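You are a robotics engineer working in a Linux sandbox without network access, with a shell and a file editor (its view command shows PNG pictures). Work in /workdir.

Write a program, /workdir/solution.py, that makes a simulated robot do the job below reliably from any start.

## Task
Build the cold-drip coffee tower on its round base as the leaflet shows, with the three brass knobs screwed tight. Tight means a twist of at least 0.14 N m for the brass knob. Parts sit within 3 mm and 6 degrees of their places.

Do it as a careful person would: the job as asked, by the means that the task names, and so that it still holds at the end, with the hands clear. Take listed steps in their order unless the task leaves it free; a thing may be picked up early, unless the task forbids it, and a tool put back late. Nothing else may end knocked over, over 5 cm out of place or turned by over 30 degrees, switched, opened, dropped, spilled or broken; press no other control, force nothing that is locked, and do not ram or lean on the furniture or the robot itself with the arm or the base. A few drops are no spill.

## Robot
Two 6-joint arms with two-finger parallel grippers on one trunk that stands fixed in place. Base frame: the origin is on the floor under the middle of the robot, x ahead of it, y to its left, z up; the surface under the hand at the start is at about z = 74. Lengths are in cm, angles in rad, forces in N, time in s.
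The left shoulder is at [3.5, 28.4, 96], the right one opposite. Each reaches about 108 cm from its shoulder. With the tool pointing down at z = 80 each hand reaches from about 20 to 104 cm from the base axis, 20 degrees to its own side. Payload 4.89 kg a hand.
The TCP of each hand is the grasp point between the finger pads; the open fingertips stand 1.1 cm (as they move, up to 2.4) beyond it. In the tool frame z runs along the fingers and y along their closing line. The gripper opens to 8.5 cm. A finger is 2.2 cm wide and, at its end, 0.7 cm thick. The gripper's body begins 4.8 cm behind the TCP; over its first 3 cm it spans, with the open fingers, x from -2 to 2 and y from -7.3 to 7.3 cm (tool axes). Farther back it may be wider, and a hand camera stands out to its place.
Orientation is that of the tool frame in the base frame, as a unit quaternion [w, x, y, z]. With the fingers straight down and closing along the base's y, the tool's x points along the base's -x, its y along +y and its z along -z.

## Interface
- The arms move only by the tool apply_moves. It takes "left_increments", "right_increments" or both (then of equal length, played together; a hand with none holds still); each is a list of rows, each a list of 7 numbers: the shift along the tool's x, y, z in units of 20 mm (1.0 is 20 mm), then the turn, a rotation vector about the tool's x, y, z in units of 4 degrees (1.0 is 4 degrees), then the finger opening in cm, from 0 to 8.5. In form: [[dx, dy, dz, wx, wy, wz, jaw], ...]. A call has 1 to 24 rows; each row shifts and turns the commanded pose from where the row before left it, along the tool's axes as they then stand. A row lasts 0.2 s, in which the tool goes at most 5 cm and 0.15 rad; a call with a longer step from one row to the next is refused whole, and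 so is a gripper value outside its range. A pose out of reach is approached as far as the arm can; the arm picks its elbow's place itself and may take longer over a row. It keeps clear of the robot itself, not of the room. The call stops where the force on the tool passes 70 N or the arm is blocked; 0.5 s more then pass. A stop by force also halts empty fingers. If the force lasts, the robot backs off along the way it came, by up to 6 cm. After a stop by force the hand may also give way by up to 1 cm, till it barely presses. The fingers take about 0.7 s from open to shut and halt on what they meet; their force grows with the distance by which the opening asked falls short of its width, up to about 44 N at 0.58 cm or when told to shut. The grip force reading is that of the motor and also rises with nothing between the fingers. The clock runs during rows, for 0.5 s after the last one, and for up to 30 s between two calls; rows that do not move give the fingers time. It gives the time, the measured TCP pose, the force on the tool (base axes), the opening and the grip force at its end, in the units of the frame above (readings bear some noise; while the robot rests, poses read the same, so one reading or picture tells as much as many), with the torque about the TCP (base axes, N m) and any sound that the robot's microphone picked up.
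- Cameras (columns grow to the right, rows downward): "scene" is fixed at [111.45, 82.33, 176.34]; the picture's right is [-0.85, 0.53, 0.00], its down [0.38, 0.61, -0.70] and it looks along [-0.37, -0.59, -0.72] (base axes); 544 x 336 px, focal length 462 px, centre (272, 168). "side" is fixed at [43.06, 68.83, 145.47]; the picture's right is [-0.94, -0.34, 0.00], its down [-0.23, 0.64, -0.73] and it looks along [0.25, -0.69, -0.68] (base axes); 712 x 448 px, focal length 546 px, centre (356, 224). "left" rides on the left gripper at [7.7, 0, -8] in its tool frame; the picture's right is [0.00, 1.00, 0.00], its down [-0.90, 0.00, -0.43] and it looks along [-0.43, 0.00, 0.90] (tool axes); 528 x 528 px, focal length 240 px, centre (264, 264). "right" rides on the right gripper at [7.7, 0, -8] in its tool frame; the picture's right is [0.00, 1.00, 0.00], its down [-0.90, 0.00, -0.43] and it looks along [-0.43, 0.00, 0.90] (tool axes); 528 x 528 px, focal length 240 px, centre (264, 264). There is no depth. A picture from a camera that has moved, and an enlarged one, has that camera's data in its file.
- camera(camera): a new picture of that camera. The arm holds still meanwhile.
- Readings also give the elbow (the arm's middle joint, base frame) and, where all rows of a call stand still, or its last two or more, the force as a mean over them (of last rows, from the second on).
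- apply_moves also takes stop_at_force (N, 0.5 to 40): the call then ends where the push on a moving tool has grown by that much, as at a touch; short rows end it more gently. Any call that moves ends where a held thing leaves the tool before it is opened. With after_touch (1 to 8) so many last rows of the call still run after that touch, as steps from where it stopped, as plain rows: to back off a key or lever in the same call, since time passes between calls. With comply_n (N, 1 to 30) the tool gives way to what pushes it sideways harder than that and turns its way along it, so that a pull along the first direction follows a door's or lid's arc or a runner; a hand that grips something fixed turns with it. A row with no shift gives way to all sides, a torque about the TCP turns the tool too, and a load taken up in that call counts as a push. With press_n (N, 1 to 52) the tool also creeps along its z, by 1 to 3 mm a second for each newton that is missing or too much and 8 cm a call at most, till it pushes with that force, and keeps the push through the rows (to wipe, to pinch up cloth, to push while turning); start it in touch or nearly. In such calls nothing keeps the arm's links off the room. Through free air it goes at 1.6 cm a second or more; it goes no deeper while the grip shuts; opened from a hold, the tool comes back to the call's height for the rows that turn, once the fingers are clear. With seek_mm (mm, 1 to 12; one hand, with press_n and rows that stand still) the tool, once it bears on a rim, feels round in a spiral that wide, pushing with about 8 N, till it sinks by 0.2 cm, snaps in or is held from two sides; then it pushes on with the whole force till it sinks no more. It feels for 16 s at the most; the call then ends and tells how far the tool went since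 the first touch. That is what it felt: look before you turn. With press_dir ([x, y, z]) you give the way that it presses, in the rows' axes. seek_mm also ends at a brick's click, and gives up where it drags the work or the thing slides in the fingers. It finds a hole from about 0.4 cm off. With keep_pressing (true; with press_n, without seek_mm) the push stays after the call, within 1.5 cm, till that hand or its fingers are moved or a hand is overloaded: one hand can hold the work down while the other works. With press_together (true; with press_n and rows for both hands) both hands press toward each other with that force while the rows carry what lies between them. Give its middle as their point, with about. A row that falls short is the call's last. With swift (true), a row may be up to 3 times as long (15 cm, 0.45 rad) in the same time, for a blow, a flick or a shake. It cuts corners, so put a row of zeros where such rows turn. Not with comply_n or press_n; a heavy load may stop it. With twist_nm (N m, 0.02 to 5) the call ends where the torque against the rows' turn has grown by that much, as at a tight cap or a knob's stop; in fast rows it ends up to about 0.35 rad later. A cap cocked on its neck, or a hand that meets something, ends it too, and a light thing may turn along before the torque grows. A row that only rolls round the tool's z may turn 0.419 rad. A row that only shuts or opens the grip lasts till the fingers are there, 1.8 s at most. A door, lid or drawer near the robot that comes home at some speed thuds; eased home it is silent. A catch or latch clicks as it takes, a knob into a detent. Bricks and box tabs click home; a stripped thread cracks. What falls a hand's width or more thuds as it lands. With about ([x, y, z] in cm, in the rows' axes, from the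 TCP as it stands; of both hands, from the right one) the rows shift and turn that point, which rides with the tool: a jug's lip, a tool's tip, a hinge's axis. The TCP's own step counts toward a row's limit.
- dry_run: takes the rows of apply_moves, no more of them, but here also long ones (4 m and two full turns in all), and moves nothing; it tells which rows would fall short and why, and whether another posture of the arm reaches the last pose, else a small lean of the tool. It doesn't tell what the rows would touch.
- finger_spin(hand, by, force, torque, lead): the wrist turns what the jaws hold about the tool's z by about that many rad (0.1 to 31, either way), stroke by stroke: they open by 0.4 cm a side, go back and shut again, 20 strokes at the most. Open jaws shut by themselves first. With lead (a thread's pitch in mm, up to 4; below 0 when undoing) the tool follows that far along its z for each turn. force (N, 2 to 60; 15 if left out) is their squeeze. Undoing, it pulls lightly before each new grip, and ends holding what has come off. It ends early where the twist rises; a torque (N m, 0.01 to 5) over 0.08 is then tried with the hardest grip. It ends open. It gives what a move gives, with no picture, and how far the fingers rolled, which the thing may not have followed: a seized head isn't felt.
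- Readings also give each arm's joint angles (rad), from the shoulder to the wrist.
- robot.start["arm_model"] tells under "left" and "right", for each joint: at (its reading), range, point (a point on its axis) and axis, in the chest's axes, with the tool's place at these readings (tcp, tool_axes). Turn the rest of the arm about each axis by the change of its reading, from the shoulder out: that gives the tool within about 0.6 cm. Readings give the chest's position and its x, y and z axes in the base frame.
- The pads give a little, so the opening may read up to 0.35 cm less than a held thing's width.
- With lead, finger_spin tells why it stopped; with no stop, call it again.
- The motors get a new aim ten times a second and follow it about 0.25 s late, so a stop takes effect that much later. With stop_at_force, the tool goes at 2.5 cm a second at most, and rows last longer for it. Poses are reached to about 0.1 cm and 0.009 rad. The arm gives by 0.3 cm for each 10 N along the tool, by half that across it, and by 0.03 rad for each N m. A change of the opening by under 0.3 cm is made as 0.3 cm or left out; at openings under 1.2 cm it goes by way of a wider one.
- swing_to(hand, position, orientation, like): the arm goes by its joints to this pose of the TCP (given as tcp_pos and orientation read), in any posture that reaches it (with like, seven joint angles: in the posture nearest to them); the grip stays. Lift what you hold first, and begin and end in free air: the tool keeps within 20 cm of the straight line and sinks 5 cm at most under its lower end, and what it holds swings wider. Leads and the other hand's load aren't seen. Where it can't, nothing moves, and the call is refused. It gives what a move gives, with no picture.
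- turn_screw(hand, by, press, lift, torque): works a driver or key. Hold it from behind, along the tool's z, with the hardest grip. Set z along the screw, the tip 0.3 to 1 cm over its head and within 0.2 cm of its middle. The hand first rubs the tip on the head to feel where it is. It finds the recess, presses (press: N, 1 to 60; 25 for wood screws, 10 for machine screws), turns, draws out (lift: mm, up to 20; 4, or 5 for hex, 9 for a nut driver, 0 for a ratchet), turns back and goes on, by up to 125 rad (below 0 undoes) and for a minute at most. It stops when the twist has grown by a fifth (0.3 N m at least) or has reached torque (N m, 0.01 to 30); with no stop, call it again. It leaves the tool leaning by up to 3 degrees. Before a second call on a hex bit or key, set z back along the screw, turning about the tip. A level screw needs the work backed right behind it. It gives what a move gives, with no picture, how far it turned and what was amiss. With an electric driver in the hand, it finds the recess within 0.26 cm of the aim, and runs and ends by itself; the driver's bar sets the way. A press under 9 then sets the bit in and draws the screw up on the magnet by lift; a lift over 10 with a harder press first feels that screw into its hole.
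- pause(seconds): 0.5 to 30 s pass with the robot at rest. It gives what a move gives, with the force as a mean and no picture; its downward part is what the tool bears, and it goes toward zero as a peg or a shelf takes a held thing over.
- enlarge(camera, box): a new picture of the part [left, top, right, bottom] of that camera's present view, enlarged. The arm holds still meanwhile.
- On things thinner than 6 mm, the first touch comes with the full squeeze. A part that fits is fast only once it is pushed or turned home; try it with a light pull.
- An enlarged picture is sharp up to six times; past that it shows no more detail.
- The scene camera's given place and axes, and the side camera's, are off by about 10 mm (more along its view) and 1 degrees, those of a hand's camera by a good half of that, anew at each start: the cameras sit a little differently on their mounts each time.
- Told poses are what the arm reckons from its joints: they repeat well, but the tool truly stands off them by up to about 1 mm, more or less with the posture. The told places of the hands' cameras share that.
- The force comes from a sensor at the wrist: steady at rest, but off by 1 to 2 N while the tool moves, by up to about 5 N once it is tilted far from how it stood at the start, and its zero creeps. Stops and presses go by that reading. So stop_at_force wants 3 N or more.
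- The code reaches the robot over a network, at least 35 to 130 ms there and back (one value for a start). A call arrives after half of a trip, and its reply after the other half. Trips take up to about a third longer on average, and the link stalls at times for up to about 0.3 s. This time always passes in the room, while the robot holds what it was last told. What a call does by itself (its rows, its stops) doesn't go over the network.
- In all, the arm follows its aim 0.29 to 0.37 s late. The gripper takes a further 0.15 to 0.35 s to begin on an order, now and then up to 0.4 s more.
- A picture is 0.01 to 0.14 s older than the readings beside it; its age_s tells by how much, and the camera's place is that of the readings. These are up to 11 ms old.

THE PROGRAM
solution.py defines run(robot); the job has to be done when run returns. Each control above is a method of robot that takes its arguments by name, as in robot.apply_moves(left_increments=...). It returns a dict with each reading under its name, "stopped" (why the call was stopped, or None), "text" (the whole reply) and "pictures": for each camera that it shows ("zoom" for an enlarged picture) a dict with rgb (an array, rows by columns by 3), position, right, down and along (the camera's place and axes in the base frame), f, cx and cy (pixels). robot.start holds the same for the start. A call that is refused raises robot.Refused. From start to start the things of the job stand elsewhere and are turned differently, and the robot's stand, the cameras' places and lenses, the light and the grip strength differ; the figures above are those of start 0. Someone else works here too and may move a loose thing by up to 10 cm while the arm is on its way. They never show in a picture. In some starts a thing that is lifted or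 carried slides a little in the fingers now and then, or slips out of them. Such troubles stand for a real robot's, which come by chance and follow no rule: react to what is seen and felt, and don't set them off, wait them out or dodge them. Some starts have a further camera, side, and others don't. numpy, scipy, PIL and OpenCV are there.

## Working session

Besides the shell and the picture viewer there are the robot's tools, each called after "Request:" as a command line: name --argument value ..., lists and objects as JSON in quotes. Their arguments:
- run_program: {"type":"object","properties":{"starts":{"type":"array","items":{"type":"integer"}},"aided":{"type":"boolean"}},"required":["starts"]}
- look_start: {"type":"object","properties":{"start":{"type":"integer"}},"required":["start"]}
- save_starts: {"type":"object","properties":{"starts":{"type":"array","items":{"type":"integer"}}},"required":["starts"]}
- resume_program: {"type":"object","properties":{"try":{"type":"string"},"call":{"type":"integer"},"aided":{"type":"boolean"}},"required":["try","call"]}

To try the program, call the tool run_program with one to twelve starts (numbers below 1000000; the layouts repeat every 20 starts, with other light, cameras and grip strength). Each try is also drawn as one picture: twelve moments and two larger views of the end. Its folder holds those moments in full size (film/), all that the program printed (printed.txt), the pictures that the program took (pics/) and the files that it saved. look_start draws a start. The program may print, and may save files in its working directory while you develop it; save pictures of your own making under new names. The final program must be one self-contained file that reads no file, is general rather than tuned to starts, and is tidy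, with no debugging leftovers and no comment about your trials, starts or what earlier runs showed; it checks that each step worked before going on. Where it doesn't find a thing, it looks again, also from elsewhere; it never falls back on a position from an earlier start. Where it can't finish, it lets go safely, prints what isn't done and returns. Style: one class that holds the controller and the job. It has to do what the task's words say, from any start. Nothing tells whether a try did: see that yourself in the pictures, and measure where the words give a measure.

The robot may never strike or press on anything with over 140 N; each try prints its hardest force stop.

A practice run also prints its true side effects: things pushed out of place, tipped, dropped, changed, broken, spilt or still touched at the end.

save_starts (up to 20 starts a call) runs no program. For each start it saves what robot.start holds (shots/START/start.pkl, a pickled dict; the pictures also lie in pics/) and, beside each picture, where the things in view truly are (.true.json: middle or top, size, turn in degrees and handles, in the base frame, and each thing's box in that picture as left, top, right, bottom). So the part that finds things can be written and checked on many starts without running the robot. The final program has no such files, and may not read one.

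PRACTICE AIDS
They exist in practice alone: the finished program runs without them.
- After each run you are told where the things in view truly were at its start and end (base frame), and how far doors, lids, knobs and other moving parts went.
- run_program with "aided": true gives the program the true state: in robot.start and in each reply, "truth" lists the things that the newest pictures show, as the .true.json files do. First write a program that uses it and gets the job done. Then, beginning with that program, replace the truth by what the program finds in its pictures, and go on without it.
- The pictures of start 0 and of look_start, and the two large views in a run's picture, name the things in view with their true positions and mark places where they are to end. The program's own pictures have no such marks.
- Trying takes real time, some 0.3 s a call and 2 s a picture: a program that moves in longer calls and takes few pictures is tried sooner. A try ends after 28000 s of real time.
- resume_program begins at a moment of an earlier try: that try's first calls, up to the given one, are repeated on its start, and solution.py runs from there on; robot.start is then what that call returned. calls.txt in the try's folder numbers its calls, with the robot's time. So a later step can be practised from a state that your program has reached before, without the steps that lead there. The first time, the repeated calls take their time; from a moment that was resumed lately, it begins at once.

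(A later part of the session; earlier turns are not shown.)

```bash
cd /workdir && sed -n 1,400p src/50_builder.py
```

```text
# ---------------------------------------------------------------- the job

SURE = 0.3                                      # the trust from which a sighting counts
CERTAIN = 0.45                                  # the trust from which a search ends
MARGIN = 2.5                                    # kept from everything on the way
SURVEYS = ((57, 0), (64, -8), (48, 6))          # x and y of the rows of views over the table
STANDING = (0.4, 0.4, 0.01, 1e-4, 1e-4, 0.05)   # priors for fit
LEANING = (0.4, 0.4, 0.1, 0.02, 0.02, 0.05)
IN_TOWER = (0.3, 0.3, 0.1, 1e-4, 1e-4, 0.02)
LOOSE = (0.3, 0.3, 0.3, 0.04, 0.04, 0.04)
FIXED = (1e-4,) * 6
AROUND = [0 * Z, 0 * Z, *(radius * radial(angle + 9 * radius)   # where a part that catches is tried
                          for radius, count in ((0.07, 6), (0.14, 8), (0.22, 10)) for angle in socket_angles(count))]
WATCH_YAW = {"left": -1.3, "right": 1.3}
THREAD_PITCH = 0.1
ATTEMPTS = 10                                   # at each step
TIGHT = 0.2                                     # N m, for the knobs


def pose_in(picture):
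    axes = np.array([picture["right"], picture["down"], picture["along"]]).T
    return pose_of(picture["position"], Rotation.from_matrix(axes).as_matrix())


def ball_round(middle, radius):
    return middle + radius * np.vstack([np.eye(3), -np.eye(3)])


def viewpoint(hand, target, yaw, elevation, distance):
    """The tool pose from which a hand's camera faces a target; lower, if the arm cannot reach that."""
    for elevation in np.arange(elevation, 0, -0.05):
        axes = tool_axes(yaw, np.pi / 2 - CAMERA_PITCH - elevation)
        eye = target - distance * (np.cos(elevation) * radial(yaw) - np.sin(elevation) * Z)
        pose = pose_of(eye - axes @ CAMERA_PLACE, axes)
        if spare_reach(hand, pose)[0] > 1.5:
            break
    return pose


def standing(part):
    """A part of the tower with its prior and that prior's frame, for a joint fit."""
    return part, LOOSE if part.name == "valve stem" else IN_TOWER, part.pose


def has_fallen(part):
    return lean_of(part.pose) > 0.3 and not part.form.sockets


def lying_poses(form, spots, lean, yaws):
    """Poses in which a part lies on one of spots, with its top leaning toward one of yaws."""
    return [pose for spot, yaw in product(spots, yaws)
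            for pose in ways_round(form, resting(form, turn(Z * yaw) @ turn(Y * lean), spot))]


class TowerBuilder:
    """Finds the parts with the hand cameras and sets them one by one: one hand works, the other watches.

    A step that goes wrong raises RuntimeError; the builder then takes stock and goes on from what it finds.
    """

    def __init__(self, robot):
        self.robot, self.reading = robot, robot.start
        self.aim = {hand: self.tool(hand) for hand in HANDS}
        self.jaw = dict.fromkeys(HANDS, WIDE_OPEN)
        self.held = dict.fromkeys(HANDS)
        self.mount = dict.fromkeys(HANDS, np.eye(4))
        self.table_tint, self.clutter = {}, None
        self.middle = np.mean([self.aim[hand][1, 3] for hand in HANDS])
        self.tower = {}                         # the parts that are in place, by step number
        self.loose, self.rack, self.failed_grips = [], [], []
        self.wary = False                       # whether the arms go slowly and stop at a touch

    def built(self, *others):
        return [*self.tower.values(), *others]

    def things(self):
        return self.built(*self.loose, *self.rack)

    def steps_left(self):
        return [step for step in STEPS[1:] if step.number not in self.tower]

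    def over_tower(self, place):
        return norm((place - self.tower[0].pose[:3, 3])[:2]) < SHAPES["base"].radius

    # ------------------------------------------------------------ moving

    def tool(self, hand):
        w, *vector = self.reading[hand + "_orientation"]
        return pose_of(self.reading[hand + "_tcp_pos"], Rotation.from_quat([*vector, w]).as_matrix())

    def gap(self, hand):
        return min(self.reading[hand + "_finger_gap"], WIDE_OPEN)

    def balls(self, hand):
        return arm_balls(hand, self.tool(hand), self.gap(hand))

    def play(self, hand, poses, **options):
        """Takes a hand through poses, the first of which is its present aim; tells whether nothing stopped it."""
        rows = rows_through([*poses, poses[-1]], self.jaw[hand])
        for first in range(0, len(rows), 24):
            self.reading = self.robot.apply_moves(**{hand + "_increments": rows[first:first + 24]}, **options)
            if self.reading["stopped"]:
                break
        self.aim[hand] = self.tool(hand) if self.reading["stopped"] or "press_n" in options else poses[-1]
        part = self.held[hand]
        if part and (self.gap(hand) < HOLDS[part.name].width - 0.6 or "left the tool" in self.reading["text"]):
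            self.held[hand] = None
            raise RuntimeError(f"the {part.name} slipped out of the fingers")
        return not self.reading["stopped"]

    def move(self, hand, *goals):
        """Moves a hand through free air on straight legs."""
        poses = [self.aim[hand]]
        for goal in goals:
            poses += between(hand, poses[-1], goal, 4.5, eased=True)[1:]
        if not self.play(hand, poses, **({"stop_at_force": 15.0} if self.wary else {})):
            self.wary = True
            raise RuntimeError(f"the {hand} arm was stopped on its way")
        miss = inverse(self.tool(hand)) @ self.aim[hand]
        if norm(miss[:3, 3]) > 0.15 or norm(turn_vector(miss)) > 0.012:
            self.aim[hand] = self.tool(hand)

    def rise(self, hand, height):
        """Lifts a hand straight up, no further than its arm reaches."""
        while height > 0.5 and spare_reach(hand, shifted(self.aim[hand], height * Z))[0] < 0.2:
            height -= 0.5
        self.move(hand, shifted(self.aim[hand], height * Z))

    def feel(self, hand, goal, step, force):
        """Takes a hand to a pose, or till it touches something; tells whether it went all the way."""
        return self.play(hand, between(hand, self.aim[hand], goal, step), stop_at_force=force)

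    def feel_down(self, hand, depth, step, force):
        return self.feel(hand, shifted(self.aim[hand], -depth * Z), step, force)

    def press(self, hand, force):
        down = (-Z @ self.aim[hand][:3, :3]).tolist()
        self.play(hand, [self.aim[hand]] * 5, press_n=force, press_dir=down)

    def steer(self, hand, goal):
        """Brings the held part to a pose, and makes up for what the arm then misses it by."""
        in_tool = self.held[hand].in_tool
        self.move(hand, goal @ inverse(in_tool))
        for _ in range(3):
            miss = (goal - self.tool(hand) @ in_tool)[:3, 3]
            if norm(miss[:2]) > 0.035:
                self.play(hand, [self.aim[hand], shifted(self.aim[hand], 0.8 * miss)])

    def set_jaw(self, hand, gap):
        self.jaw[hand] = float(min(gap, WIDE_OPEN))
        self.play(hand, [self.aim[hand]])

    def travel(self, hand, goal):
        """Takes a hand to a pose by the lowest way that keeps well clear of everything."""
        part, ends, ways = self.held[hand], (self.aim[hand], goal), []
        load = carry(part.in_tool, part.form.edges[::9, :3]) if part else ()
        gap = max(self.gap(hand), self.jaw[hand])
        for vias in detours(hand, ends):
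            stops = [ends[0], *vias, goal]
            poses = np.array([p for a, b in zip(stops, stops[1:]) for p in between(hand, a, b, 2.0)])
            gaps = clearance(*arm_balls(hand, poses, gap, load), self.things(), self.balls(OTHER[hand]))
            wanted = np.min([gaps[i] - 0.1 + 0.25 * norm(poses[:, :3, 3] - poses[i, :3, 3]) for i in (0, -1)], 0)
            reach = spare_reach(hand, poses)
            slack = min((gaps - np.minimum(wanted, MARGIN)).min(), 3 * (reach.min() - min(1.0, reach[0], reach[-1])))
            ways.append((slack, stops[1:]))
            if slack >= 0:
                break
        slack, stops = max(ways, key=lambda way: way[0])
        if slack < -1.5:
            raise RuntimeError(f"there is no clear way for the {hand} hand")
        self.move(hand, *stops)

    def rest(self, hands=HANDS):
        """Takes empty hands well away from the tower, each to its own side."""
        for hand in hands:
            if not self.held[hand]:
                self.travel(hand, pose_of((55, self.middle + 36 * SIDE[hand], TABLE + 42), DOWN))

    def watch_pose(self, hand, height):
        target = np.array([*self.tower[0].pose[:2, 3], height])
        above = max(14.0, TABLE + 29 - height)
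        return viewpoint(hand, target, WATCH_YAW[hand], np.arctan2(above, 33), np.hypot(above, 33))

    def watch(self, hand, height):
        """Puts a hand out of the way, at its own side, where its camera faces the tower at a height."""
        pose = self.watch_pose(hand, height)
        if norm(pose[:3, 3] - self.aim[hand][:3, 3]) > 3:
            self.jaw[hand] = WIDE_OPEN
            self.travel(hand, pose)

    # ------------------------------------------------------------ looking

    def look(self, hand, points=None, box=(0, 0, PICTURE_SIZE, PICTURE_SIZE)):
        """A view from a hand's camera, enlarged to take in points or a box of its picture."""
        if points is not None:
            eye = Record(pose=self.tool(hand) @ CAMERA @ self.mount[hand], f=FOCAL_LENGTH, middle=PICTURE_SIZE / 2)
            pixels = np.clip(project(eye, points), 0, PICTURE_SIZE)
            size = int(np.clip(np.ptp(pixels, axis=0).max(), PICTURE_SIZE / 6, PICTURE_SIZE))
            corner = np.clip((pixels.min(0) + pixels.max(0) - size) // 2, 0, PICTURE_SIZE - size)
            box = (*corner, *(corner + size))
        picture = self.robot.enlarge(camera=hand, box=[int(edge) for edge in box])["pictures"]["zoom"]
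        return Record(hand=hand, image=colour_planes(picture["rgb"]), told=pose_in(picture),
                      pose=pose_in(picture) @ self.mount[hand], f=picture["f"],
                      middle=np.array([picture["cx"], picture["cy"]]), tool=self.tool(hand), gap=self.gap(hand),
                      other_arm=self.balls(OTHER[hand]), table=self.table_tint.get(hand))

    def look_at(self, hand, parts, border):
        points = np.vstack([carry(part.pose, part.form.edges[:, :3]) for part in parts])
        return self.look(hand, np.vstack([points + nudge for nudge in ball_round(0, border)]))

    def survey(self, x, y):
        """Views of the whole table from high above, in a row across it."""
        def station(hand, offset):
            poses = [pose_of((x - back, self.middle + y + offset, TABLE + 51), tool_axes(0, 0.14)) for back in range(20)]
            return next((pose for pose in poses if spare_reach(hand, pose)[0] > 1.5), poses[-1])

        views = []
        self.jaw = dict.fromkeys(HANDS, WIDE_OPEN)
        self.travel("left", station("left", 38))
        for hand, offsets in (("right", (-12, -30, -48)), ("left", (38, 22, 6))):
            for offset in offsets:
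                self.travel(hand, station(hand, offset))
                views.append(self.look(hand, box=(110, 0, 418, 308)))
            tint = self.table_tint.setdefault(hand, table_tint(views[-3:]))
            for view in views[-3:]:
                view.table = tint
        return views

    def whole_table(self):
        return level_grid((70, self.middle - 5), (38, 72))

    def find_base(self):
        """Finds the base and calibrates both hand cameras on it; returns the views of the table."""
        for x, y in SURVEYS:
            views = self.survey(x, y)
            rough = {hand: sightings_of([view for view in views if view.hand == hand], "base", self.whole_table(), TABLE, 3)
                     for hand in HANDS}
            if all(found and found[0][0] > SURE for found in rough.values()):
                bases = [self.calibrate(hand, rough[hand][0][1], views) for hand in HANDS]
                if all(base.trust > 0.6 for base in bases) and norm(bases[0].pose[:3, 3] - bases[1].pose[:3, 3]) < 0.6:
                    self.tower = {0: bases[1]}
                    self.clutter = clutter_map(views, self.whole_table())
                    return views
        raise RuntimeError("the base was not found")

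    def calibrate(self, hand, rough, survey):
        top = np.array([*rough[:2, 3], TABLE + SHAPES["base"].height])
        views = showing([view for view in survey if view.hand == hand], SHAPES["base"], rough)
        for yaw, elevation, distance in ((-1.3, 1.12, 32), (0, 0.8, 36), (0, 1.33, 32), (1.3, 1.12, 32)):
            self.travel(hand, viewpoint(hand, top, heading(hand, top) + yaw * SIDE[hand], elevation, distance))
            views.append(self.look(hand, top + 10.5 * radial(socket_angles(12))))
        self.middle = top[1]
        self.rest([hand])
        self.mount[hand], pose, quality = fit_mount(views, rough)
        for view in survey:
            view.pose = view.told @ self.mount[view.hand]
        return part_at("base", upright([*pose[:2, 3], TABLE], yaw_of(pose)), quality)

    def missing(self):
        """The parts of the steps to come whose places are not known."""
        names = [step.name for step in self.steps_left()]
        for part in self.loose:
            names.remove(part.name)
        return names

    def is_free(self, part):
        rim = carry(part.pose, (part.form.radius - 0.6) * radial(socket_angles(12)) + part.form.height / 2 * Z)
        return all(norm(rim[:, :2] - thing.pose[:2, 3]).min() > thing.form.radius / (1.42 if thing.form.squares else 1)
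                   for thing in self.things() if thing.name != "rack" or not in_rack(part.name))

    def identify(self, views):
        """Notes the missing parts that views of the table show as they were laid out: upright, or in the rack."""
        names, grid = set(self.missing()), self.whole_table()
        found = [part_at(name, pose, trust) for name in names if not in_rack(name)
                 for trust, pose in sightings_of(views, name, grid, TABLE, 3 if "shelf" in name else 6) if trust > SURE]
        if not self.rack:
            blocks, parts = rack_parts(views, grid)
            if parts[0].trust > SURE + 0.1:
                self.rack, found = blocks, found + parts
        for part in sorted(found, key=lambda part: -part.trust):
            if part.name in self.missing() and self.is_free(part):
                self.loose.append(part)
                self.clutter[norm((grid - middle_of(part))[..., :2]) < spread_of(part) + 1] = bool(part.form.sockets)

    def views_of(self, place, radius):
        """Views of a place from three sides, with as little as can be in their way."""
        hand, target, views = "left" if place[1] > self.middle else "right", place + 2 * Z, []
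        self.watch(OTHER[hand], TABLE + 20)
        self.jaw[hand] = WIDE_OPEN
        probes = target + 0.4 * radius * radial(socket_angles(8))

        def merit(pose):
            room = clearance(*arm_balls(hand, pose, WIDE_OPEN), self.things(), self.balls(OTHER[hand]))[0]
            lines = sight_lines(probes, carry(pose, CAMERA_PLACE))
            hidden = np.max([depth_in(thing.form, carry(inverse(thing.pose), lines)) for thing in self.things()], (0, 2))
            return min(room, MARGIN) - np.mean(hidden > 0)

        for side in (-1.1, 0.0, 1.1):
            poses = [viewpoint(hand, target, heading(hand, target) + side + aside, elevation, distance)
                     for distance, elevation, aside in product((38, 46, 54), (1.0, 1.25), (0.0, -0.35, 0.35))]
            self.travel(hand, max(poses, key=merit))
            views.append(self.look(hand, ball_round(target, radius)))
        return views

    def look_near(self, name, place, offsets=(0 * Z,)):
        """The best sighting of a part, in any pose, near a place or near offsets from it."""
        views = self.views_of(place, 6 + max(SHAPES[name].height / 2, SHAPES[name].radius, *map(norm, offsets)))
        return max((stray_near(views, name, place + offset, self.things()) for offset in offsets),
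                   key=lambda part: part.trust)

    def sightings(self, name, views):
        """Sightings of a part, one look after another: where views of the table suggest, then on the shelves."""
        for place in leads(views, SHAPES[name], self.whole_table(), self.clutter, self.things(), 3):
            yield self.look_near(name, place)
        for shelf in [thing for thing in (*self.built()[::-1], *self.loose) if thing.form.sockets]:
            yield self.look_near(name, carry(shelf.pose, shelf.form.height * Z), square_corners(4.0, 0 * Z))

    def search(self, views):
        """Notes the missing parts wherever and however they lie, starting from views of the table."""
        for name in self.missing():
            best = part_at(name, None, 0.0)
            for part in self.sightings(name, views):
                best = max(best, part, key=lambda sighting: sighting.trust)
                if best.trust > CERTAIN:
                    break
            if best.trust > SURE:
                self.loose.append(best)

    def uncover(self):
        """Moves a propped-up shelf aside, if a low part is missing that may be under it; tells whether it did."""
        shelves = [part for part in self.loose if part.form.sockets and part.pose[2, 3] > TABLE + 0.4]
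        low = any(SHAPES[name].height < 2.5 and not SHAPES[name].sockets for name in self.missing())
        return low and any(self.relocate(shelf) for shelf in shelves)

    def find_parts(self, views, find):
        """Looks till all parts of the steps to come are found: from several places, and under the shelves."""
        for attempt, station in enumerate((*SURVEYS, SURVEYS[0])):
            if self.missing() and (attempt < len(SURVEYS) or self.uncover()):
                find(views or self.survey(*station))
                views = None
                if attempt == 1:
                    self.uncover()

    def refit(self, hand, part):
        """Takes a close look at a loose part; tells whether it is still there."""
        level = abs(body_of(part)[:, 2].min() - TABLE) < 0.1 or part.form.squares and not has_fallen(part)
        prior = STANDING if level and not part.form.sockets else LEANING
        pose, part.trust = fit([self.look_at(hand, [part], 1.5)], part.form, part.pose, prior,
                               screens=without(self.things(), part))
        if part.trust > SURE:
            part.pose = pose
        return part.trust > SURE

    def find_tower(self):
        """Makes sure of where the base stands; if it has moved, finds it again with all that is on it."""
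        base, views = self.tower[0], []
        for hand in (hand for hand in HANDS if not self.held[hand]):
            self.watch(hand, TABLE + 12)
            views.append(self.look(hand, ball_round(base.pose[:3, 3], 18)))
            pose, trust = fit(views[-1:], base.form, base.pose, STANDING, screens=without(self.things(), base))
            if trust > 0.55 and norm((pose - base.pose)[:3, 3]) < 0.5:
                return
        for trust, pose in sightings_of(views, "base", level_grid(base.pose[:2, 3], (12, 12)), TABLE, 2)[:1]:
            moves = [upright([*pose[:2, 3], TABLE], yaw) @ inverse(base.pose) for yaw in socket_angles(180)]
            move = max(moves, key=lambda move: sum(edge_equations(view, part.form, move @ part.pose, 0.2)[3].sum()
                                                   for part in self.built() if symmetry(part.form) for view in views))
            for part in self.built() if trust > SURE else ():
                part.pose = move @ part.pose

    def sight(self, hand, part, step):
        """Views of a part and its supports from both hands, made to agree on the supports."""
        supports = named(self.built(), step.support, step.guide)
        views = [self.look_at(h, [part, *supports], 1.2) for h in (hand, OTHER[hand])]
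        fit_jointly(*views, [standing(support) for support in supports], self.built(part))
        if np.mean([support.trust for support in supports]) < SURE:
            raise RuntimeError(f"the {step.support} is not where it stood")
        return views, supports

    def measure(self, hand, step, widely):
        """Finds how the held part sits in the fingers, and where its supports stand."""
        part, tool, tower = self.held[hand], self.tool(hand), self.built()
        part.pose = tool @ part.in_tool
        views, supports = self.sight(hand, part, step)
        pads = tool @ pose_of((tip_length(self.gap(hand)) - HOLDS[part.name].depth) * Z)
        prior = (0.3, 0.06, 0.3, 0.02, 0.03, 0.03) if part.form.sockets else (0.3, 0.06, 0.3, 0.005, 0.03, 0.005)
        if widely:
            clear = [view for view in views if len(seen_edges(view, part.form, part.pose, tower)[0]) > 15]
            poses = [fit(clear, part.form, pose, prior, (0.25, 0.15, 0.1), pads, tower)[0]
                     for pose in (part.pose, *slid_poses(clear, part, pads, tower, 3))]
            merits = [np.prod([fit([view], part.form, pose, FIXED, (0.1,), pads, tower)[1] for view in clear])
                      for pose in poses]
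            part.pose = poses[np.argmax(merits) if max(merits) > 1.1 * merits[0] else 0]
        fit_jointly(*views, [(part, prior, pads), *map(standing, supports)], [*tower, part], (0.2, 0.15, 0.1, 0.1))
        part.in_tool = inverse(tool) @ part.pose
        if part.trust < SURE:
            raise RuntimeError(f"the {part.name} has slid too far in the fingers")

    def check(self, hand, part, step, tolerance):
```

```bash
cd /workdir && sed -n 401,800p src/50_builder.py
```

```text
        """Looks at a part that stands in the tower, and notes it as built in, as loose, or as missing."""
        views, supports = self.sight(hand, part, step)
        fit_jointly(*views, [(part, LOOSE, pose_of(middle_of(part))), *map(standing, supports)], self.built(part))
        error = inverse(seat_on(self.tower, step)) @ part.pose
        if part.trust > SURE and norm(error[:3, 3]) < tolerance and lean_of(error) < 0.07:
            if part.name != "valve stem":
                part.pose = upright(part.pose[:3, 3], yaw_of(part.pose))
            self.tower[step.number] = part
        elif part.trust > SURE:
            self.loose.append(part)

    def inspect(self):
        """Checks each part that stands free on the highest floor of the tower."""
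        floor = max(number for number, part in self.tower.items() if part.form.sockets)
        for step in STEPS[floor + 1:]:
            if step.number in self.tower and step.name != "knob":
                for hand in HANDS:
                    self.watch(hand, self.tower[floor].pose[2, 3] + 10)
                part = self.tower.pop(step.number)
                if named(self.built(), step.support):
                    self.check("right", part, step, 0.4)
                else:
                    self.loose.append(part)

    # ------------------------------------------------------------ planning

    def plan(self, part, goals, rise, things, grip_sets, margin=0.25):
        """Chooses a hand, a grip and one of goals for a part, which comes from rise above that; None if none will do."""
        goals, width, best = np.array(goals), HOLDS[part.name].width, Record(grade=-np.inf)
        for grips, hand in product(grip_sets, HANDS):
            if best.grade > 15.7 - grips.costs.min():
                break
            watcher = arm_balls(OTHER[hand], self.watch_pose(OTHER[hand], goals[0, 2, 3]), WIDE_OPEN)
            around, tools = (without(things, part), watcher), part.pose @ grips.grips
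            picks = grades(hand, tools, hover_height(part), (width, grips.opening), *around, margin) - 2 * grips.costs
            for failed in self.failed_grips:
                picks -= 8 * (norm(norm(tools - failed)[:, :3]) < 1.5)
            good = 0
            for index in np.argsort(-picks)[:min(np.isfinite(picks).sum(), 40)]:
                ends = goals @ grips.grips[index]
                places = grades(hand, ends, rise, (width, width + 1.0), *around, 0.15)
                places += 2.5 * np.abs(ends[:, :3, int(part.name != "knob")] @ radial(WATCH_YAW[OTHER[hand]]))
                grade = (picks[index] + places.max()) / 2
                if grade > best.grade:
                    best = Record(grade=grade, hand=hand, part=part, start=part.pose, grip=grips.grips[index],
                                  opening=grips.opening, goal=goals[places.argmax()])
                good += np.isfinite(grade)
                if good == (6 if symmetry(part.form) else 1):
                    break
        return best if np.isfinite(best.grade) else None

    def plan_step(self, part, step, margin=0.25):
        """The plan for a part as that of a step, with things as they will stand by then."""
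        tower, tops = built_up(self.tower, step), top_grips(part.name)
        things = [*tower.values(), *named(self.loose, *(later.name for later in STEPS[step.number:])), *self.rack]
        goals = ways_round(part.form, seat_on(tower, step))
        if has_fallen(part):
            choices = [slant_grips(part.name)] * (in_rack(part.name) + (part.name == "long post"))
        else:
            choices = (tops[:1], tops[1:2]) if part.name == "knob" else (tops,)
        for grip_sets in choices:
            plan = self.plan(part, goals, carry_height(step), things, grip_sets, margin)
            if plan:
                return plan
            if has_fallen(part) and part.name in EITHER_WAY_UP:
                part.pose = part.pose @ pose_of(part.form.height * Z, DOWN)
        return None

    def free_spots(self, part):
        """Places on the bare table, well away from everything, where a part could be put; the best first."""
        grid, radius = self.whole_table(), max(part.form.radius, has_fallen(part) * part.form.height / 2)
        score = 1 - 30 * ring_mean(self.clutter, 0, radius + 1.5) - 2 * ring_mean(self.clutter, 0, 14)
        score -= 0.006 * norm((grid - middle_of(part))[..., :2]) + (np.abs(grid[..., 1] - self.middle) > 56)
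        for thing in self.things():
            apart = norm((grid - middle_of(thing))[..., :2]) - spread_of(thing) - radius
            score -= (apart < 2.5) + 0.02 * np.maximum(8 - apart, 0)
        return [place + TABLE * Z for place in peaks(score, grid, 16, 6.0)]

    def goals_for(self, part):
        """Sets of poses in which to put a part on the table: upright and at hand for its step, if a grip allows
        that; or leaning so that it drops upright; or lying with its top toward the robot; or as it is."""
        form, step, spots = part.form, last_step_for(part.name), self.free_spots(part)
        if not in_rack(part.name):
            handy = (spot for spot in spots if self.plan_step(part_at(part.name, upright(spot)), step, margin=1.0))
            while few := list(islice(handy, 3)):
                yield [upright(spot, yaw) for spot, yaw in product(few, socket_angles(18))]
        if spots and lean_of(part.pose) > 2.2 and not in_rack(part.name):
            yield lying_poses(form, spots[:8], 1.3, socket_angles(12))
        if spots and has_fallen(part):
            yield lying_poses(form, spots[:8], np.pi / 2, np.linspace(1.3, 2 * np.pi - 1.3, 9))
            yield lying_poses(form, spots[:8], np.pi / 2 * round(lean_of(part.pose) / (np.pi / 2) + 0.3), socket_angles(12))

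    def relocate(self, part):
        """Moves a loose part to a free place, and rights it as far as it can; tells whether it found a way."""
        for goals in () if self.on_stud(part) else self.goals_for(part):
            plan = self.plan(part, goals, 3.0, self.things(), top_grips(part.name) + slant_grips(part.name))
            if plan:
                self.watch(OTHER[plan.hand], TABLE)
                self.pick(plan)
                self.lift(plan.hand)
                self.set_down(plan.hand, plan.goal)
                return True
        return False

    def make_room(self):
        """Moves aside each part that lies on the tower, or that the tower would put out of reach, before its turn."""
        for part in sorted(self.loose, key=lambda part: -part.pose[2, 3]):
            near = norm((part.pose - self.tower[0].pose)[:2, 3]) < part.form.radius + 22
            if part.name != self.steps_left()[0].name and (
                    self.over_tower(middle_of(part))
                    or near and not in_rack(part.name) and not self.plan_step(part, last_step_for(part.name), 0.7)):
                self.relocate(part)

    # ------------------------------------------------------------ handling

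    def on_stud(self, part):
        """Whether a part is a knob that has taken a thread, so that it must not be pulled."""
        tips = [carry(post.pose, (post.form.height - 0.6) * Z) for post in named(self.built(), "short post")]
        return part.name == "knob" and any(norm(part.pose[:3, 3] - tip) < 0.7 for tip in tips)

    def pick(self, plan):
        """Takes hold of a loose part."""
        hand, part = plan.hand, plan.part
        self.jaw[hand] = plan.opening
        self.travel(hand, drawn_back(part.pose @ plan.grip, hover_height(part)))
        there = self.refit(hand, part)
        if there:
            self.move(hand, drawn_back(part.pose @ plan.grip, hover_height(part)))
        self.loose = without(self.loose, part)
        if not there:
            raise RuntimeError(f"the {part.name} is not where it was")
        if self.feel(hand, part.pose @ plan.grip, 0.5, 6.0) and self.refit(hand, part):
            self.feel(hand, part.pose @ plan.grip, 0.3, 6.0)
        if norm((part.pose @ plan.grip - self.tool(hand))[:3, 3]) < 0.25 and part.trust > SURE:
            part.in_tool, part.origin = inverse(plan.grip), part.pose
            self.set_jaw(hand, 0.0)
            if abs(self.gap(hand) - HOLDS[part.name].width) < 0.4:
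                self.held[hand] = part
                return
        self.failed_grips.append(part.pose @ plan.grip)
        raise RuntimeError(f"the fingers did not get hold of the {part.name}")

    def lift(self, hand):
        """Lifts the held part clear of the table, the rack or the tower."""
        part = self.held[hand]
        part.pose, step = self.tool(hand) @ part.in_tool, last_step_for(part.name)
        if self.over_tower(middle_of(part)) and not has_fallen(part):
            seat = seat_on(built_up(self.tower, step), step)
            self.rise(hand, np.clip(carry_height(step) + (seat - part.pose)[2, 3], 0.5, carry_height(step)))
        else:
            self.rise(hand, 4.0)

    def let_go(self, hand, part):
        self.held[hand] = None
        self.set_jaw(hand, HOLDS[part.name].width + 1.0)
        self.rise(hand, hover_height(part))

    def set_down(self, hand, goal):
        """Puts the held part on the table or in the rack, and sees how it ends up."""
        part = self.held[hand]
        racked = in_rack(part.name) and lean_of(goal) < 0.1
        self.travel(hand, shifted(goal @ inverse(part.in_tool), 3.5 * Z))
        for offset in AROUND[1:]:
            self.steer(hand, shifted(goal, offset + 3.0 * Z))
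            self.feel_down(hand, 3.8, 0.2, 4.0)
            if not racked or (self.tool(hand) @ part.in_tool - goal)[2, 3] < 0.6:
                break
        part.pose, self.wary = goal, False
        self.loose.append(part)
        self.let_go(hand, part)
        if racked and self.refit(hand, part):
            return
        self.rise(hand, 10.0)
        self.loose = without(self.loose, part)
        part = self.look_near(part.name, np.append(middle_of(part)[:2], body_of(part)[:, 2].min()))
        if part.trust < CERTAIN:
            raise RuntimeError(f"the {part.name} did not stay where it was put")
        self.loose.append(part)

    def over(self, hand, step, height):
        """The pose upright over its seat, or over the top of its guide, that is nearest to the held part's."""
        part, goal = self.held[hand], shifted(seat_on(self.tower, step), height * Z)
        for guide in named(self.built(), step.guide) if height > step.catches[0] else ():
            goal[:2, 3] = carry(guide.pose, guide.form.height * Z)[:2]
        off = yaw_of(inverse(goal) @ self.tool(hand) @ part.in_tool)
        return goal @ upright(0 * Z, off - wrap(off, 2 * np.pi / symmetry(part.form)) if symmetry(part.form) else off)

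    def over_seat(self, hand, step):
        return (self.tool(hand) @ self.held[hand].in_tool - seat_on(self.tower, step))[2, 3]

    def align(self, hand, step, height, widely):
        """Brings the held part upright over its seat, by sight."""
        for _ in range(4):
            self.measure(hand, step, widely)
            goal = self.over(hand, step, height)
            error, widely = inverse(self.held[hand].pose) @ goal, False
            if norm(error[:3, 3]) < 0.4 and norm(turn_vector(error)) < 0.02:
                return
            self.move(hand, goal @ inverse(self.held[hand].in_tool))

    def enter(self, hand, step, level):
        """Eases the held part past a level at which it can catch; if it does, tries round about."""
        for count, offset in enumerate(AROUND):
            if count == 0 or count % 7 == 1:
                self.align(hand, step, level + 0.7, widely=count > 0 or level == step.catches[0])
            self.steer(hand, shifted(self.over(hand, step, level + 0.3), offset))
            if self.feel_down(hand, 0.9, 0.06, 5.0):
                return
            if step.name == "knob" and self.over_seat(hand, step) > step.home:
                self.measure(hand, step, widely=True)
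            if self.over_seat(hand, step) < step.home:
                return
            self.rise(hand, 0.5)
        raise RuntimeError(f"the {step.name} would not enter its seat")

    def insert(self, hand, step, goal):
        """Brings the held part over its seat, lowers it in, and pushes it home if it sticks."""
        self.lift(hand)
        self.travel(hand, shifted(goal @ inverse(self.held[hand].in_tool), carry_height(step) * Z))
        for level in step.catches:
            if self.over_seat(hand, step) > level + 0.9 and level != step.catches[0]:
                self.feel_down(hand, self.over_seat(hand, step) - level - 0.7, 0.3, 5.0)
            self.enter(hand, step, level)
        if self.over_seat(hand, step) > step.home - 0.1:
            self.feel_down(hand, self.over_seat(hand, step) + 0.4, 0.15, 5.0)
        for force, height in ((12.0, step.home - 0.1), (25.0, step.home)):
            if self.over_seat(hand, step) > height:
                self.press(hand, force)
        if self.over_seat(hand, step) > step.home:
            self.measure(hand, step, widely=True)
        if self.over_seat(hand, step) > step.home:
            raise RuntimeError(f"the {step.name} would not go home")

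    def screw(self, hand, step, grip):
        """Runs the held knob down its stud in long strokes of the wrist, then tightens it."""
        seat, height = seat_on(self.tower, step)[:3, 3], self.over_seat(hand, step)
        self.held[hand], first = None, steering(hand, self.aim[hand])[5]
        yaws = heading(hand, seat) + np.linspace(2.6, -2.6, 14 if grip[2, 2] < -0.9999 else 38)
        spin = steering(hand, grip)[5]
        stroke = [upright(seat, yaw - spin) @ grip for yaw in yaws]
        stroke = [pose for pose in stroke if spare_reach(hand, shifted(pose, height * Z))[0] > 0.6]
        sweep = (len(stroke) - 1) * (yaws[0] - yaws[1])
        start = inverse(pose_of(seat)) @ self.aim[hand]
        poses = [upright(seat - 0.08 * Z, -angle) @ start for angle in np.arange(0, min(2.5, sweep / 2, first - yaws[-1]), 0.14)]
        self.jaw[hand] = HOLDS["knob"].width - 0.2
        self.play(hand, [self.aim[hand]] * 2 + poses, twist_nm=0.1)
        for _ in range(int(70 / sweep)):
            level = [shifted(pose, height * Z) for pose in stroke]
            self.jaw[hand] = HOLDS["knob"].width + 1.0
            here = np.argmin([norm(turn_vector(inverse(pose) @ self.aim[hand])) for pose in level])
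            self.play(hand, [self.aim[hand], *between(hand, self.aim[hand], level[here], 1.0), *level[:here][::-1]])
            height = max(height - THREAD_PITCH * sweep / (2 * np.pi), -0.05)
            self.jaw[hand] = HOLDS["knob"].width - 0.2
            if not self.play(hand, [level[0]] * 2 + [shifted(pose, height * Z) for pose in stroke], twist_nm=0.1):
                break
            if self.gap(hand) < HOLDS["knob"].width - 0.12:
                raise RuntimeError("the knob came off its stud")
        self.set_jaw(hand, HOLDS["knob"].width + 1.0)
        self.move(hand, shifted(stroke[len(stroke) // 2], height * Z))
        for _ in range(3):
            self.reading = self.robot.finger_spin(hand=hand, by=12.0, force=15.0, torque=TIGHT, lead=10 * THREAD_PITCH)
            self.aim[hand] = self.tool(hand)
            if "torque" in (self.reading["stopped"] or ""):
                return
        raise RuntimeError("the knob would not get tight")

    def see_posts(self, plan, step):
        """Looks at the posts that are to carry a shelf, from where the hand will hold it."""
        self.jaw[plan.hand], posts = WIDE_OPEN, named(self.built(), step.support)
        self.travel(plan.hand, shifted(plan.goal @ plan.grip, carry_height(step) * Z))
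        view = self.look_at(plan.hand, posts, 0.8)
        for post in posts:
            pose, trust = fit([view], post.form, post.pose, STANDING, (0.3, 0.2, 0.15, 0.1),
                              screens=without(self.built(), post))
            post.pose = pose if trust > SURE else post.pose

    def build_in(self, plan, step):
        """Takes a step's part to its place in the tower, and checks that it sits there."""
        hand, part = plan.hand, plan.part
        self.watch(OTHER[hand], plan.goal[2, 3])
        if part.form.sockets:
            self.see_posts(plan, step)
        self.pick(plan)
        try:
            if not self.on_stud(part):
                self.insert(hand, step, plan.goal)
        except RuntimeError:
            if not self.held[hand]:
                raise
            self.wary = True
            self.lift(hand)
            self.find_tower()
            self.watch(OTHER[hand], plan.goal[2, 3])
            self.insert(hand, step, shifted(plan.goal, (seat_on(self.tower, step) - plan.goal)[:3, 3]))
        part.pose = self.over(hand, step, 0.0)
        if step.name == "knob":
            self.screw(hand, step, plan.grip)
        self.let_go(hand, part)
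        self.check(hand, part, step, 0.3)
        if step.number not in self.tower:
            raise RuntimeError(f"the {part.name} does not sit in its place")
        self.wary = False

    def advance(self, step):
        """Builds a step's part in; if no hand can, moves it, or what is next to it, to a better place."""
        parts = named(self.loose, step.name)
        if not parts:
            raise RuntimeError(f"the {step.name} was not found")
        astray = [part for part in parts if has_fallen(part) or self.over_tower(middle_of(part))]
        for group in (astray, without(parts, *astray)):
            plans = [plan for part in group if (plan := self.plan_step(part, step))]
            if plans:
                return self.build_in(max(plans, key=lambda plan: plan.grade), step)
            if any(self.relocate(part) for part in group):
                return None
        others = sorted(without(self.loose, *parts), key=lambda other: cdist(body_of(other), body_of(parts[0])).min())
        if not any(self.relocate(other) for other in others[:2]):
            raise RuntimeError(f"neither hand can take the {step.name} to its place")

    # ------------------------------------------------------------ the whole

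    def free_hands(self):
        """Puts what a hand holds back where it came from, and lifts the hands clear."""
        for hand, part in self.held.items():
            if part:
                self.wary = True
                self.lift(hand)
                self.set_down(hand, part.origin)
            elif self.jaw[hand] < WIDE_OPEN:
                if self.jaw[hand] < self.gap(hand) - 0.1 or self.gap(hand) < 1:
                    self.set_jaw(hand, max(self.gap(hand) + 1.0, 3.0))
                self.rise(hand, 5.0)

    def take_stock(self):
        """Frees the hands, looks the tower over, and finds what has gone astray."""
        self.free_hands()
        self.find_tower()
        self.inspect()
        self.find_parts(None, self.search)
        self.make_room()

    def build(self):
        views, attempts, troubled = self.find_base(), [0] * len(STEPS), False
        while self.steps_left():
            step = self.steps_left()[0]
            attempts[step.number] += 1
            if attempts[step.number] > ATTEMPTS:
                raise RuntimeError(f"the {step.name} could not be built in")
            try:
                if troubled:
                    self.take_stock()
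                elif not self.loose:
                    self.find_parts(views, self.identify)
                    self.make_room()
                troubled = False
                self.advance(self.steps_left()[0])
            except RuntimeError as trouble:
                troubled = True
                print(f"Looking again: {trouble}.")

    def run(self):
        for stage in (self.build, self.free_hands, self.rest):
            try:
                stage()
            except (RuntimeError, self.robot.Refused) as trouble:
                print(f"Stopped: {trouble}.")
        names = [step.name for step in self.steps_left()]
        print(f"Not built in: {', '.join(names)}." if names else "The tower is built and its knobs are tight.")


def run(robot):
    TowerBuilder(robot).run()
```

```bash
cd /workdir && cat dev.py off.py res.py sm.sh lg.py dv.py
```

```text
# ================= development only
import pickle, time, traceback, base64, zlib
np.set_printoptions(precision=2, suppress=True, linewidth=200)
LOG = []; STATES = {}
_print = print
LASTSAID = ['']
def print(*a):
    if str(a[0]).startswith(('Looking', 'Stopped', 'Not built', 'The tower')): LASTSAID[0] = a[0]
    with open('log.txt', 'a') as f: _print(*a, file=f)
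class Spy:
    def __init__(s, robot):
        s.r, s.start, s.n, s.Refused = robot, robot.start, 0, robot.Refused
        if 'left_orientation' not in s.start: s.start = pickle.loads(zlib.decompress(base64.b64decode(STATE[1])))['reading']
    def __getattr__(s, name):
        def f(**kw):
            t0 = time.time(); r = getattr(s.r, name)(**kw); s.n += 1; r['real'] = time.time() - t0
            h = kw.get('hand') or ('left' if 'left_increments' in kw else 'right')
            LOG.append(('call', s.n, name, kw, {k: v for k, v in r.items() if k != 'pictures'}))
            extra = [l for l in r['text'].split('\n') if not any(l.startswith(p) for p in ('t:', 'left_', 'right_', 'chest', 'left joints', 'right joints'))]
            if name not in ('enlarge', 'camera') and (r['stopped'] or extra or name != 'apply_moves' or 'press_n' in kw):
                print('   #%d %s %s z%.2f F%s gap%.2f %s %s' % (s.n, name[:6], {k: v for k, v in kw.items() if 'incr' not in k and k != 'press_dir'}, r[h + '_tcp_pos'][2], r[h + '_ft_force'], r[h + '_finger_gap'], (r['stopped'] or '')[:18], ' | '.join(e for e in extra if 'changed by as much' not in e)[:400]))
            return r
        return f
_fit = fit
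def fit(views, form, pose, prior, *a, **k):
    out = _fit(views, form, pose, prior, *a, **k)
    if QUIET[0] == 0 and views:
        name = next((n for n in SHAPES if SHAPES[n] is form), '?')
        LOG.append(('fit', [dict((x, y) for x, y in vars(v).items() if x != 'image') for v in views], name, pose, out, prior, a, k.get('frame'), [(t.name, t.pose) for t in k.get('screens', ())]))
        d = out[0] @ inverse(pose)
        print('      fit %s %s q%.2f d%s r%s' % (name, [v.n for v in views], out[1], (out[0][:3, 3] - pose[:3, 3]) * 10, np.degrees(turn_vector(d)).round(1)))
    return out
_fj = fit_jointly
def fit_jointly(own, side, unknowns, screens, *a):
    before = [u[0].pose for u in unknowns]; s0 = side.pose
    _fj(own, side, unknowns, screens, *a)
    for (p, prior, frame), b in zip(unknowns, before):
        LOG.append(('fit', [dict((x, y) for x, y in vars(v).items() if x != 'image') for v in (own, side)], p.name, b, (p.pose, p.trust), prior, a, frame, [(t.name, t.pose) for t in screens if t is not p]))
    p = unknowns[0][0]
    print('      joint %s [%d, %d] q%.2f d%s r%s' % (p.name, own.n, side.n, p.trust, (p.pose - before[0])[:3, 3] * 10, np.degrees(turn_vector(p.pose @ inverse(before[0]))).round(1)), ' '.join('%.2f' % u[0].trust for u in unknowns[1:]))
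QUIET = [0]
def hush(name):
    f = getattr(TowerBuilder, name)
    def g(self, *a, **k):
        QUIET[0] += 1
        try: return f(self, *a, **k)
        finally: QUIET[0] -= 1
    setattr(TowerBuilder, name, g)
for _n in ('find_base', 'identify', 'measure', 'find_tower'): hush(_n)
class Dev(TowerBuilder):
    def look(self, *a, **k):
        v = TowerBuilder.look(self, *a, **k); v.n = self.robot.n
        LOG.append(('view', dict((x, y) for x, y in vars(v).items() if x != 'image')))
        return v
    def identify(self, views, grid):
        before = list(self.loose); d = TowerBuilder.identify(self, views, grid)
        print('identify', [v.n for v in views], ' '.join('%s%s%.2f' % (p.name[:5], p.pose[:2, 3].round(1), p.trust) for p in self.loose if not any(p is q for q in before)), 'MISSING', self.missing(), [(p.name, p.pose[:2, 3].round(), round(p.trust, 2)) for p in d[:3]])
        return d
    def calibrate(self, hand, *a):
        b = TowerBuilder.calibrate(self, hand, *a); print('calib', hand, b.pose[:3, 3], '%.2f' % b.trust); return b
    def pick(self, p, *a):
        s = steering(p.hand, p.part.pose @ p.grip); e = steering(p.hand, p.goal @ p.grip)
        print('== %s #%d t%.0f %s grade %.1f pick %s lean %s yaw %.0f goal %s yaw %.0f' % (p.part.name, self.robot.n, self.reading['t'], p.hand, p.grade, s[:3].round(1), np.degrees(s[3:5]).round(), np.degrees(s[5]), p.goal[:3, 3].round(1), np.degrees(e[5])))
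        TowerBuilder.pick(self, p, *a)
    def check(self, hand, part, step):
        e = TowerBuilder.check(self, hand, part, step)
        print('   CHECK %s q%.2f mm%s lean %.1f' % (part.name, part.trust, e[:3, 3] * 10, np.degrees(lean_of(e)))); return e
    def take_stock(self):
        self.save(); print('STOCK at', self.robot.n, LASTSAID[0])
        for c in ('scene',): self.robot.camera(camera=c)
        if any(w in LASTSAID[0] for w in HALT):
            for c in ('left', 'right'): self.robot.camera(camera=c)
            raise SystemError('halt ' + LASTSAID[0])
        TowerBuilder.take_stock(self)
    def measure(self, hand, step, widely):
        p = self.held[hand]; before = p.in_tool
        TowerBuilder.measure(self, hand, step, widely)
        d = p.in_tool @ inverse(before); c = (tip_length(self.gap(hand)) - HOLDS[p.name].depth) * Z
        shift, r = (carry(d, c) - c) * 10, np.degrees(turn_vector(d))
        print('    %s hand %s q%.2f mm%s r%s' % ('SLID' if norm(shift) > 2.5 or norm(r) > 2 else '    ', p.name, p.trust, shift.round(1), r.round(1)))
    def find_tower(self):
        b = self.tower[0].pose; TowerBuilder.find_tower(self); print('tower moved', (self.tower[0].pose - b)[:3, 3])
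    def save(self):
        STATES[self.robot.n] = pickle.dumps({k: slim(v) for k, v in vars(self).items() if k not in ('robot',) and k != 'reading'} | {'reading': {k: v for k, v in self.reading.items() if k != 'pictures'}})
    def do(self, step):
        self.save()
        if len(self.tower) > LAST: raise SystemError('last')
        TowerBuilder.do(self, step)
    def feel_down(self, hand, *a):
        ok = TowerBuilder.feel_down(self, hand, *a)
        if self.held[hand] and self.held[hand].name == self.steps_left()[0].name: print('      over seat %.2f' % self.over_seat(hand, STEPS[len(self.tower) - 1]), 'CAUGHT ' + self.held[hand].name if not ok and self.over_seat(hand, STEPS[len(self.tower) - 1]) > STEPS[len(self.tower) - 1].home else '')
        return ok
    def set_jaw(self, hand, o):
        TowerBuilder.set_jaw(self, hand, o)
        if o == 0: print('      gap %.2f F%s' % (self.gap(hand), self.reading[hand + '_ft_force']))
    def let_go(self, hand, part):
        if self.held[hand] and part.name == self.steps_left()[0].name: print('      release over seat %.2f' % self.over_seat(hand, self.steps_left()[0]))
        TowerBuilder.let_go(self, hand, part)
def slim(v):
    if isinstance(v, dict): return {k: slim(x) for k, x in v.items()}
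    if isinstance(v, np.ndarray) and v.size > 9999: return v.astype(bool)
    if isinstance(v, list): return [slim(x) for x in v]
    if isinstance(v, Record) and hasattr(v, 'form'): return Record(**{**vars(v), 'form': None})
    return v
HALT = ('slipped',); STATE = None; LAST = 99
def RESUME(b): pass
def run(robot):
    b = Dev(Spy(robot)); t = time.time()
    try:
        if STATE:
            n, blob = STATE; b.robot.n = n; 
            vars(b).update(pickle.loads(zlib.decompress(base64.b64decode(blob))))
            b.lost = getattr(b, 'lost', []); b.clutter = None if b.clutter is None else b.clutter.astype(np.float32)
            for p in b.things() + b.lost + [p for p in b.held.values() if p]: p.form = SHAPES[p.name]
            RESUME(b)
        if STATE: b.find_base = lambda: None
        b.run()
    except SystemError as e: print('ended:', e); _print('ended:', e)
    except Exception: print(traceback.format_exc()); _print(traceback.format_exc()[-150:])
    print('calls', b.robot.n, 'real %.0f s' % (time.time() - t), 'cpu %.0f' % time.process_time())
    pickle.dump((LOG, STATES), open('log.pkl', 'wb'))
from lg import *
import lg, dv
exec(open('/workdir/src/50_builder.py').read(), vars(dv))
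from dv import *
def state(run,n=None):
    L,S=load(run); n=max(S) if n is None else n
    b=TowerBuilder.__new__(TowerBuilder); vars(b).update(pickle.loads(S[n]))
    b.lost=getattr(b,'lost',[])
    for p in b.things()+b.lost+[p for p in b.held.values() if p]: p.form=SHAPES[p.name]
    if getattr(b,'clutter',None) is not None: b.clutter=b.clutter.astype(np.float32)
    return b,L
def getviews(run,L,ns,b):
    V=views(run,L); out=[]
    for n in ns:
        v=view_of(run,V[n]); v.pose=v.told@b.mount[v.hand]; v.table=b.table_tint[v.hand]; out.append(v)
    return out
#!/usr/bin/env python3
import sys,pickle,zlib,base64,subprocess
run,n,last=sys.argv[1],int(sys.argv[2]),int(sys.argv[3])
L,S=pickle.load(open(f'runs/{run}/log.pkl','rb'))
open('/tmp/o.py','w').write('STATE = (%d, %r); LAST = %d\n'%(n,base64.b64encode(zlib.compress(S[n])).decode(),last)+(sys.argv[4] if len(sys.argv)>4 else '')+'\n')
subprocess.run(['./build.sh','dev.py','/tmp/o.py'])
#!/bin/bash
# summary of a run's logs
for d in /workdir/runs/$1_start*; do echo "--- $(basename $d): $(grep -c CHECK $d/log.txt) checks; caught: $(grep -o 'CAUGHT.*' $d/log.txt | cut -c8- | uniq -c | tr -s ' \n' ' ')"; grep -a "^Looking\|^Stopped\|^Not built\|^The tower\|SLID\|Error\|^calls\|^ended" $d/log.txt | uniq | cut -c1-150 | head -${2:-12}; done
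from dv import *
def load(run):
    L,S=pickle.load(open(f'/workdir/runs/{run}/log.pkl','rb')); return L,S
import functools,os
@functools.cache
def paths(run):
    ns=[e[1] for e in load(run)[0] if e[0]=='call' and e[2]=='enlarge']
    fs=sorted(glob.glob(f'/workdir/runs/{run}/pics/*_zoom.png'),key=lambda f:int(os.path.basename(f).split('_')[0]))
    if len(fs)!=len(ns): print('count',len(fs),len(ns))
    return dict(zip(ns[::-1],fs[::-1]))
def path_of(run,n): return paths(run)[n]
def view_of(run,d):
    v=Record(**d); v.rgb=np.array(Image.open(path_of(run,v.n)).convert('RGB')); v.image=colour_planes(v.rgb); return v
def views(run,L): return {e[1]['n']:e[1] for e in L if e[0]=='view'}
def show(run,ns,w=None,cols=4,scale=1):
    L,S=load(run); ims=[]
    for n in ns:
        fs=[e for e in L if e[0]=='fit' and any(v['n']==n for v in e[1])]
        if not fs: ims.append(view_of(run,views(run,L)[n]).rgb); continue
        a=None
        for e in fs:
            v=view_of(run,[v for v in e[1] if v['n']==n][0])
            if a is not None: v.rgb=a
            a=draw(v,[(SHAPES[e[2]],e[4][0])],1,[part_at(*t) for t in e[8]])
        ims.append(a)
    grid([i[::-1,::-1] for i in ims],min(cols,len(ims)),w=w)
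if __name__=='__main__':
    import sys; show(sys.argv[1],[int(x) for x in sys.argv[2:]],cols=3 if len(sys.argv)<9 else 4,w=None if len(sys.argv)<9 else 440)
import glob,pickle,time
from PIL import Image
exec(''.join(open(f).read() for f in sorted(glob.glob('/workdir/src/*.py')) if int(f.split('/')[-1][:2])<50))
def mkview(h,r,pic,mount=np.eye(4)):
    q=r[h+'_orientation']; tool=pose_of(r[h+'_tcp_pos'],Rotation.from_quat([*q[1:],q[0]]).as_matrix())
    told=pose_of(pic['position'],Rotation.from_matrix(np.array([pic['right'],pic['down'],pic['along']]).T).as_matrix())
    return Record(other_arm=(np.zeros((1,1,3)),np.zeros(1)),hand=h,image=colour_planes(pic['rgb']),rgb=pic['rgb'],told=told,pose=told@mount,f=pic['f'],middle=np.array([pic['cx'],pic['cy']]),tool=tool,gap=min(8.5,r[h+'_finger_gap']))
def draw(view,items,scale=1,screens=()):
    a=view.rgb if hasattr(view,'rgb') else (np.clip(np.exp(view.image[...,:1])-12,0,255).repeat(3,2)).astype(np.uint8)
    a=cv2.resize(a,None,fx=scale,fy=scale,interpolation=cv2.INTER_CUBIC)
    for form,pose in items:
        P,_,_=seen_edges(view,form,pose,screens)
        for u,v in project(view,P)*scale:
            if 0<=u<a.shape[1] and 0<=v<a.shape[0]: a[int(v):int(v)+1+(scale>1),int(u):int(u)+1+(scale>1)]=(0,255,0)
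    return a
def grid(ims,n,path='/workdir/v/a.png',w=None):
    ims=[cv2.resize(i,(w,w),interpolation=cv2.INTER_AREA) if w else i for i in ims]
    while len(ims)%n: ims.append(ims[0]*0)
    Image.fromarray(np.vstack([np.hstack(ims[i:i+n]) for i in range(0,len(ims),n)])).save(path)
np.set_printoptions(precision=2,suppress=True,linewidth=170)
TN={'tower base':'base','cork coaster':'coaster','drip carafe':'carafe','funnel lid':'funnel','coffee basket':'basket','water flask':'flask'}
def tposes(T):
    o={}
    for x in T:
        n=TN.get(x['name'],x['name'])
        if n in SHAPES: o.setdefault(n,[]).append(upright(np.array(x['centre'])-SHAPES[n].height/2*Z,np.radians(x['yaw']+90)))
    return o
```

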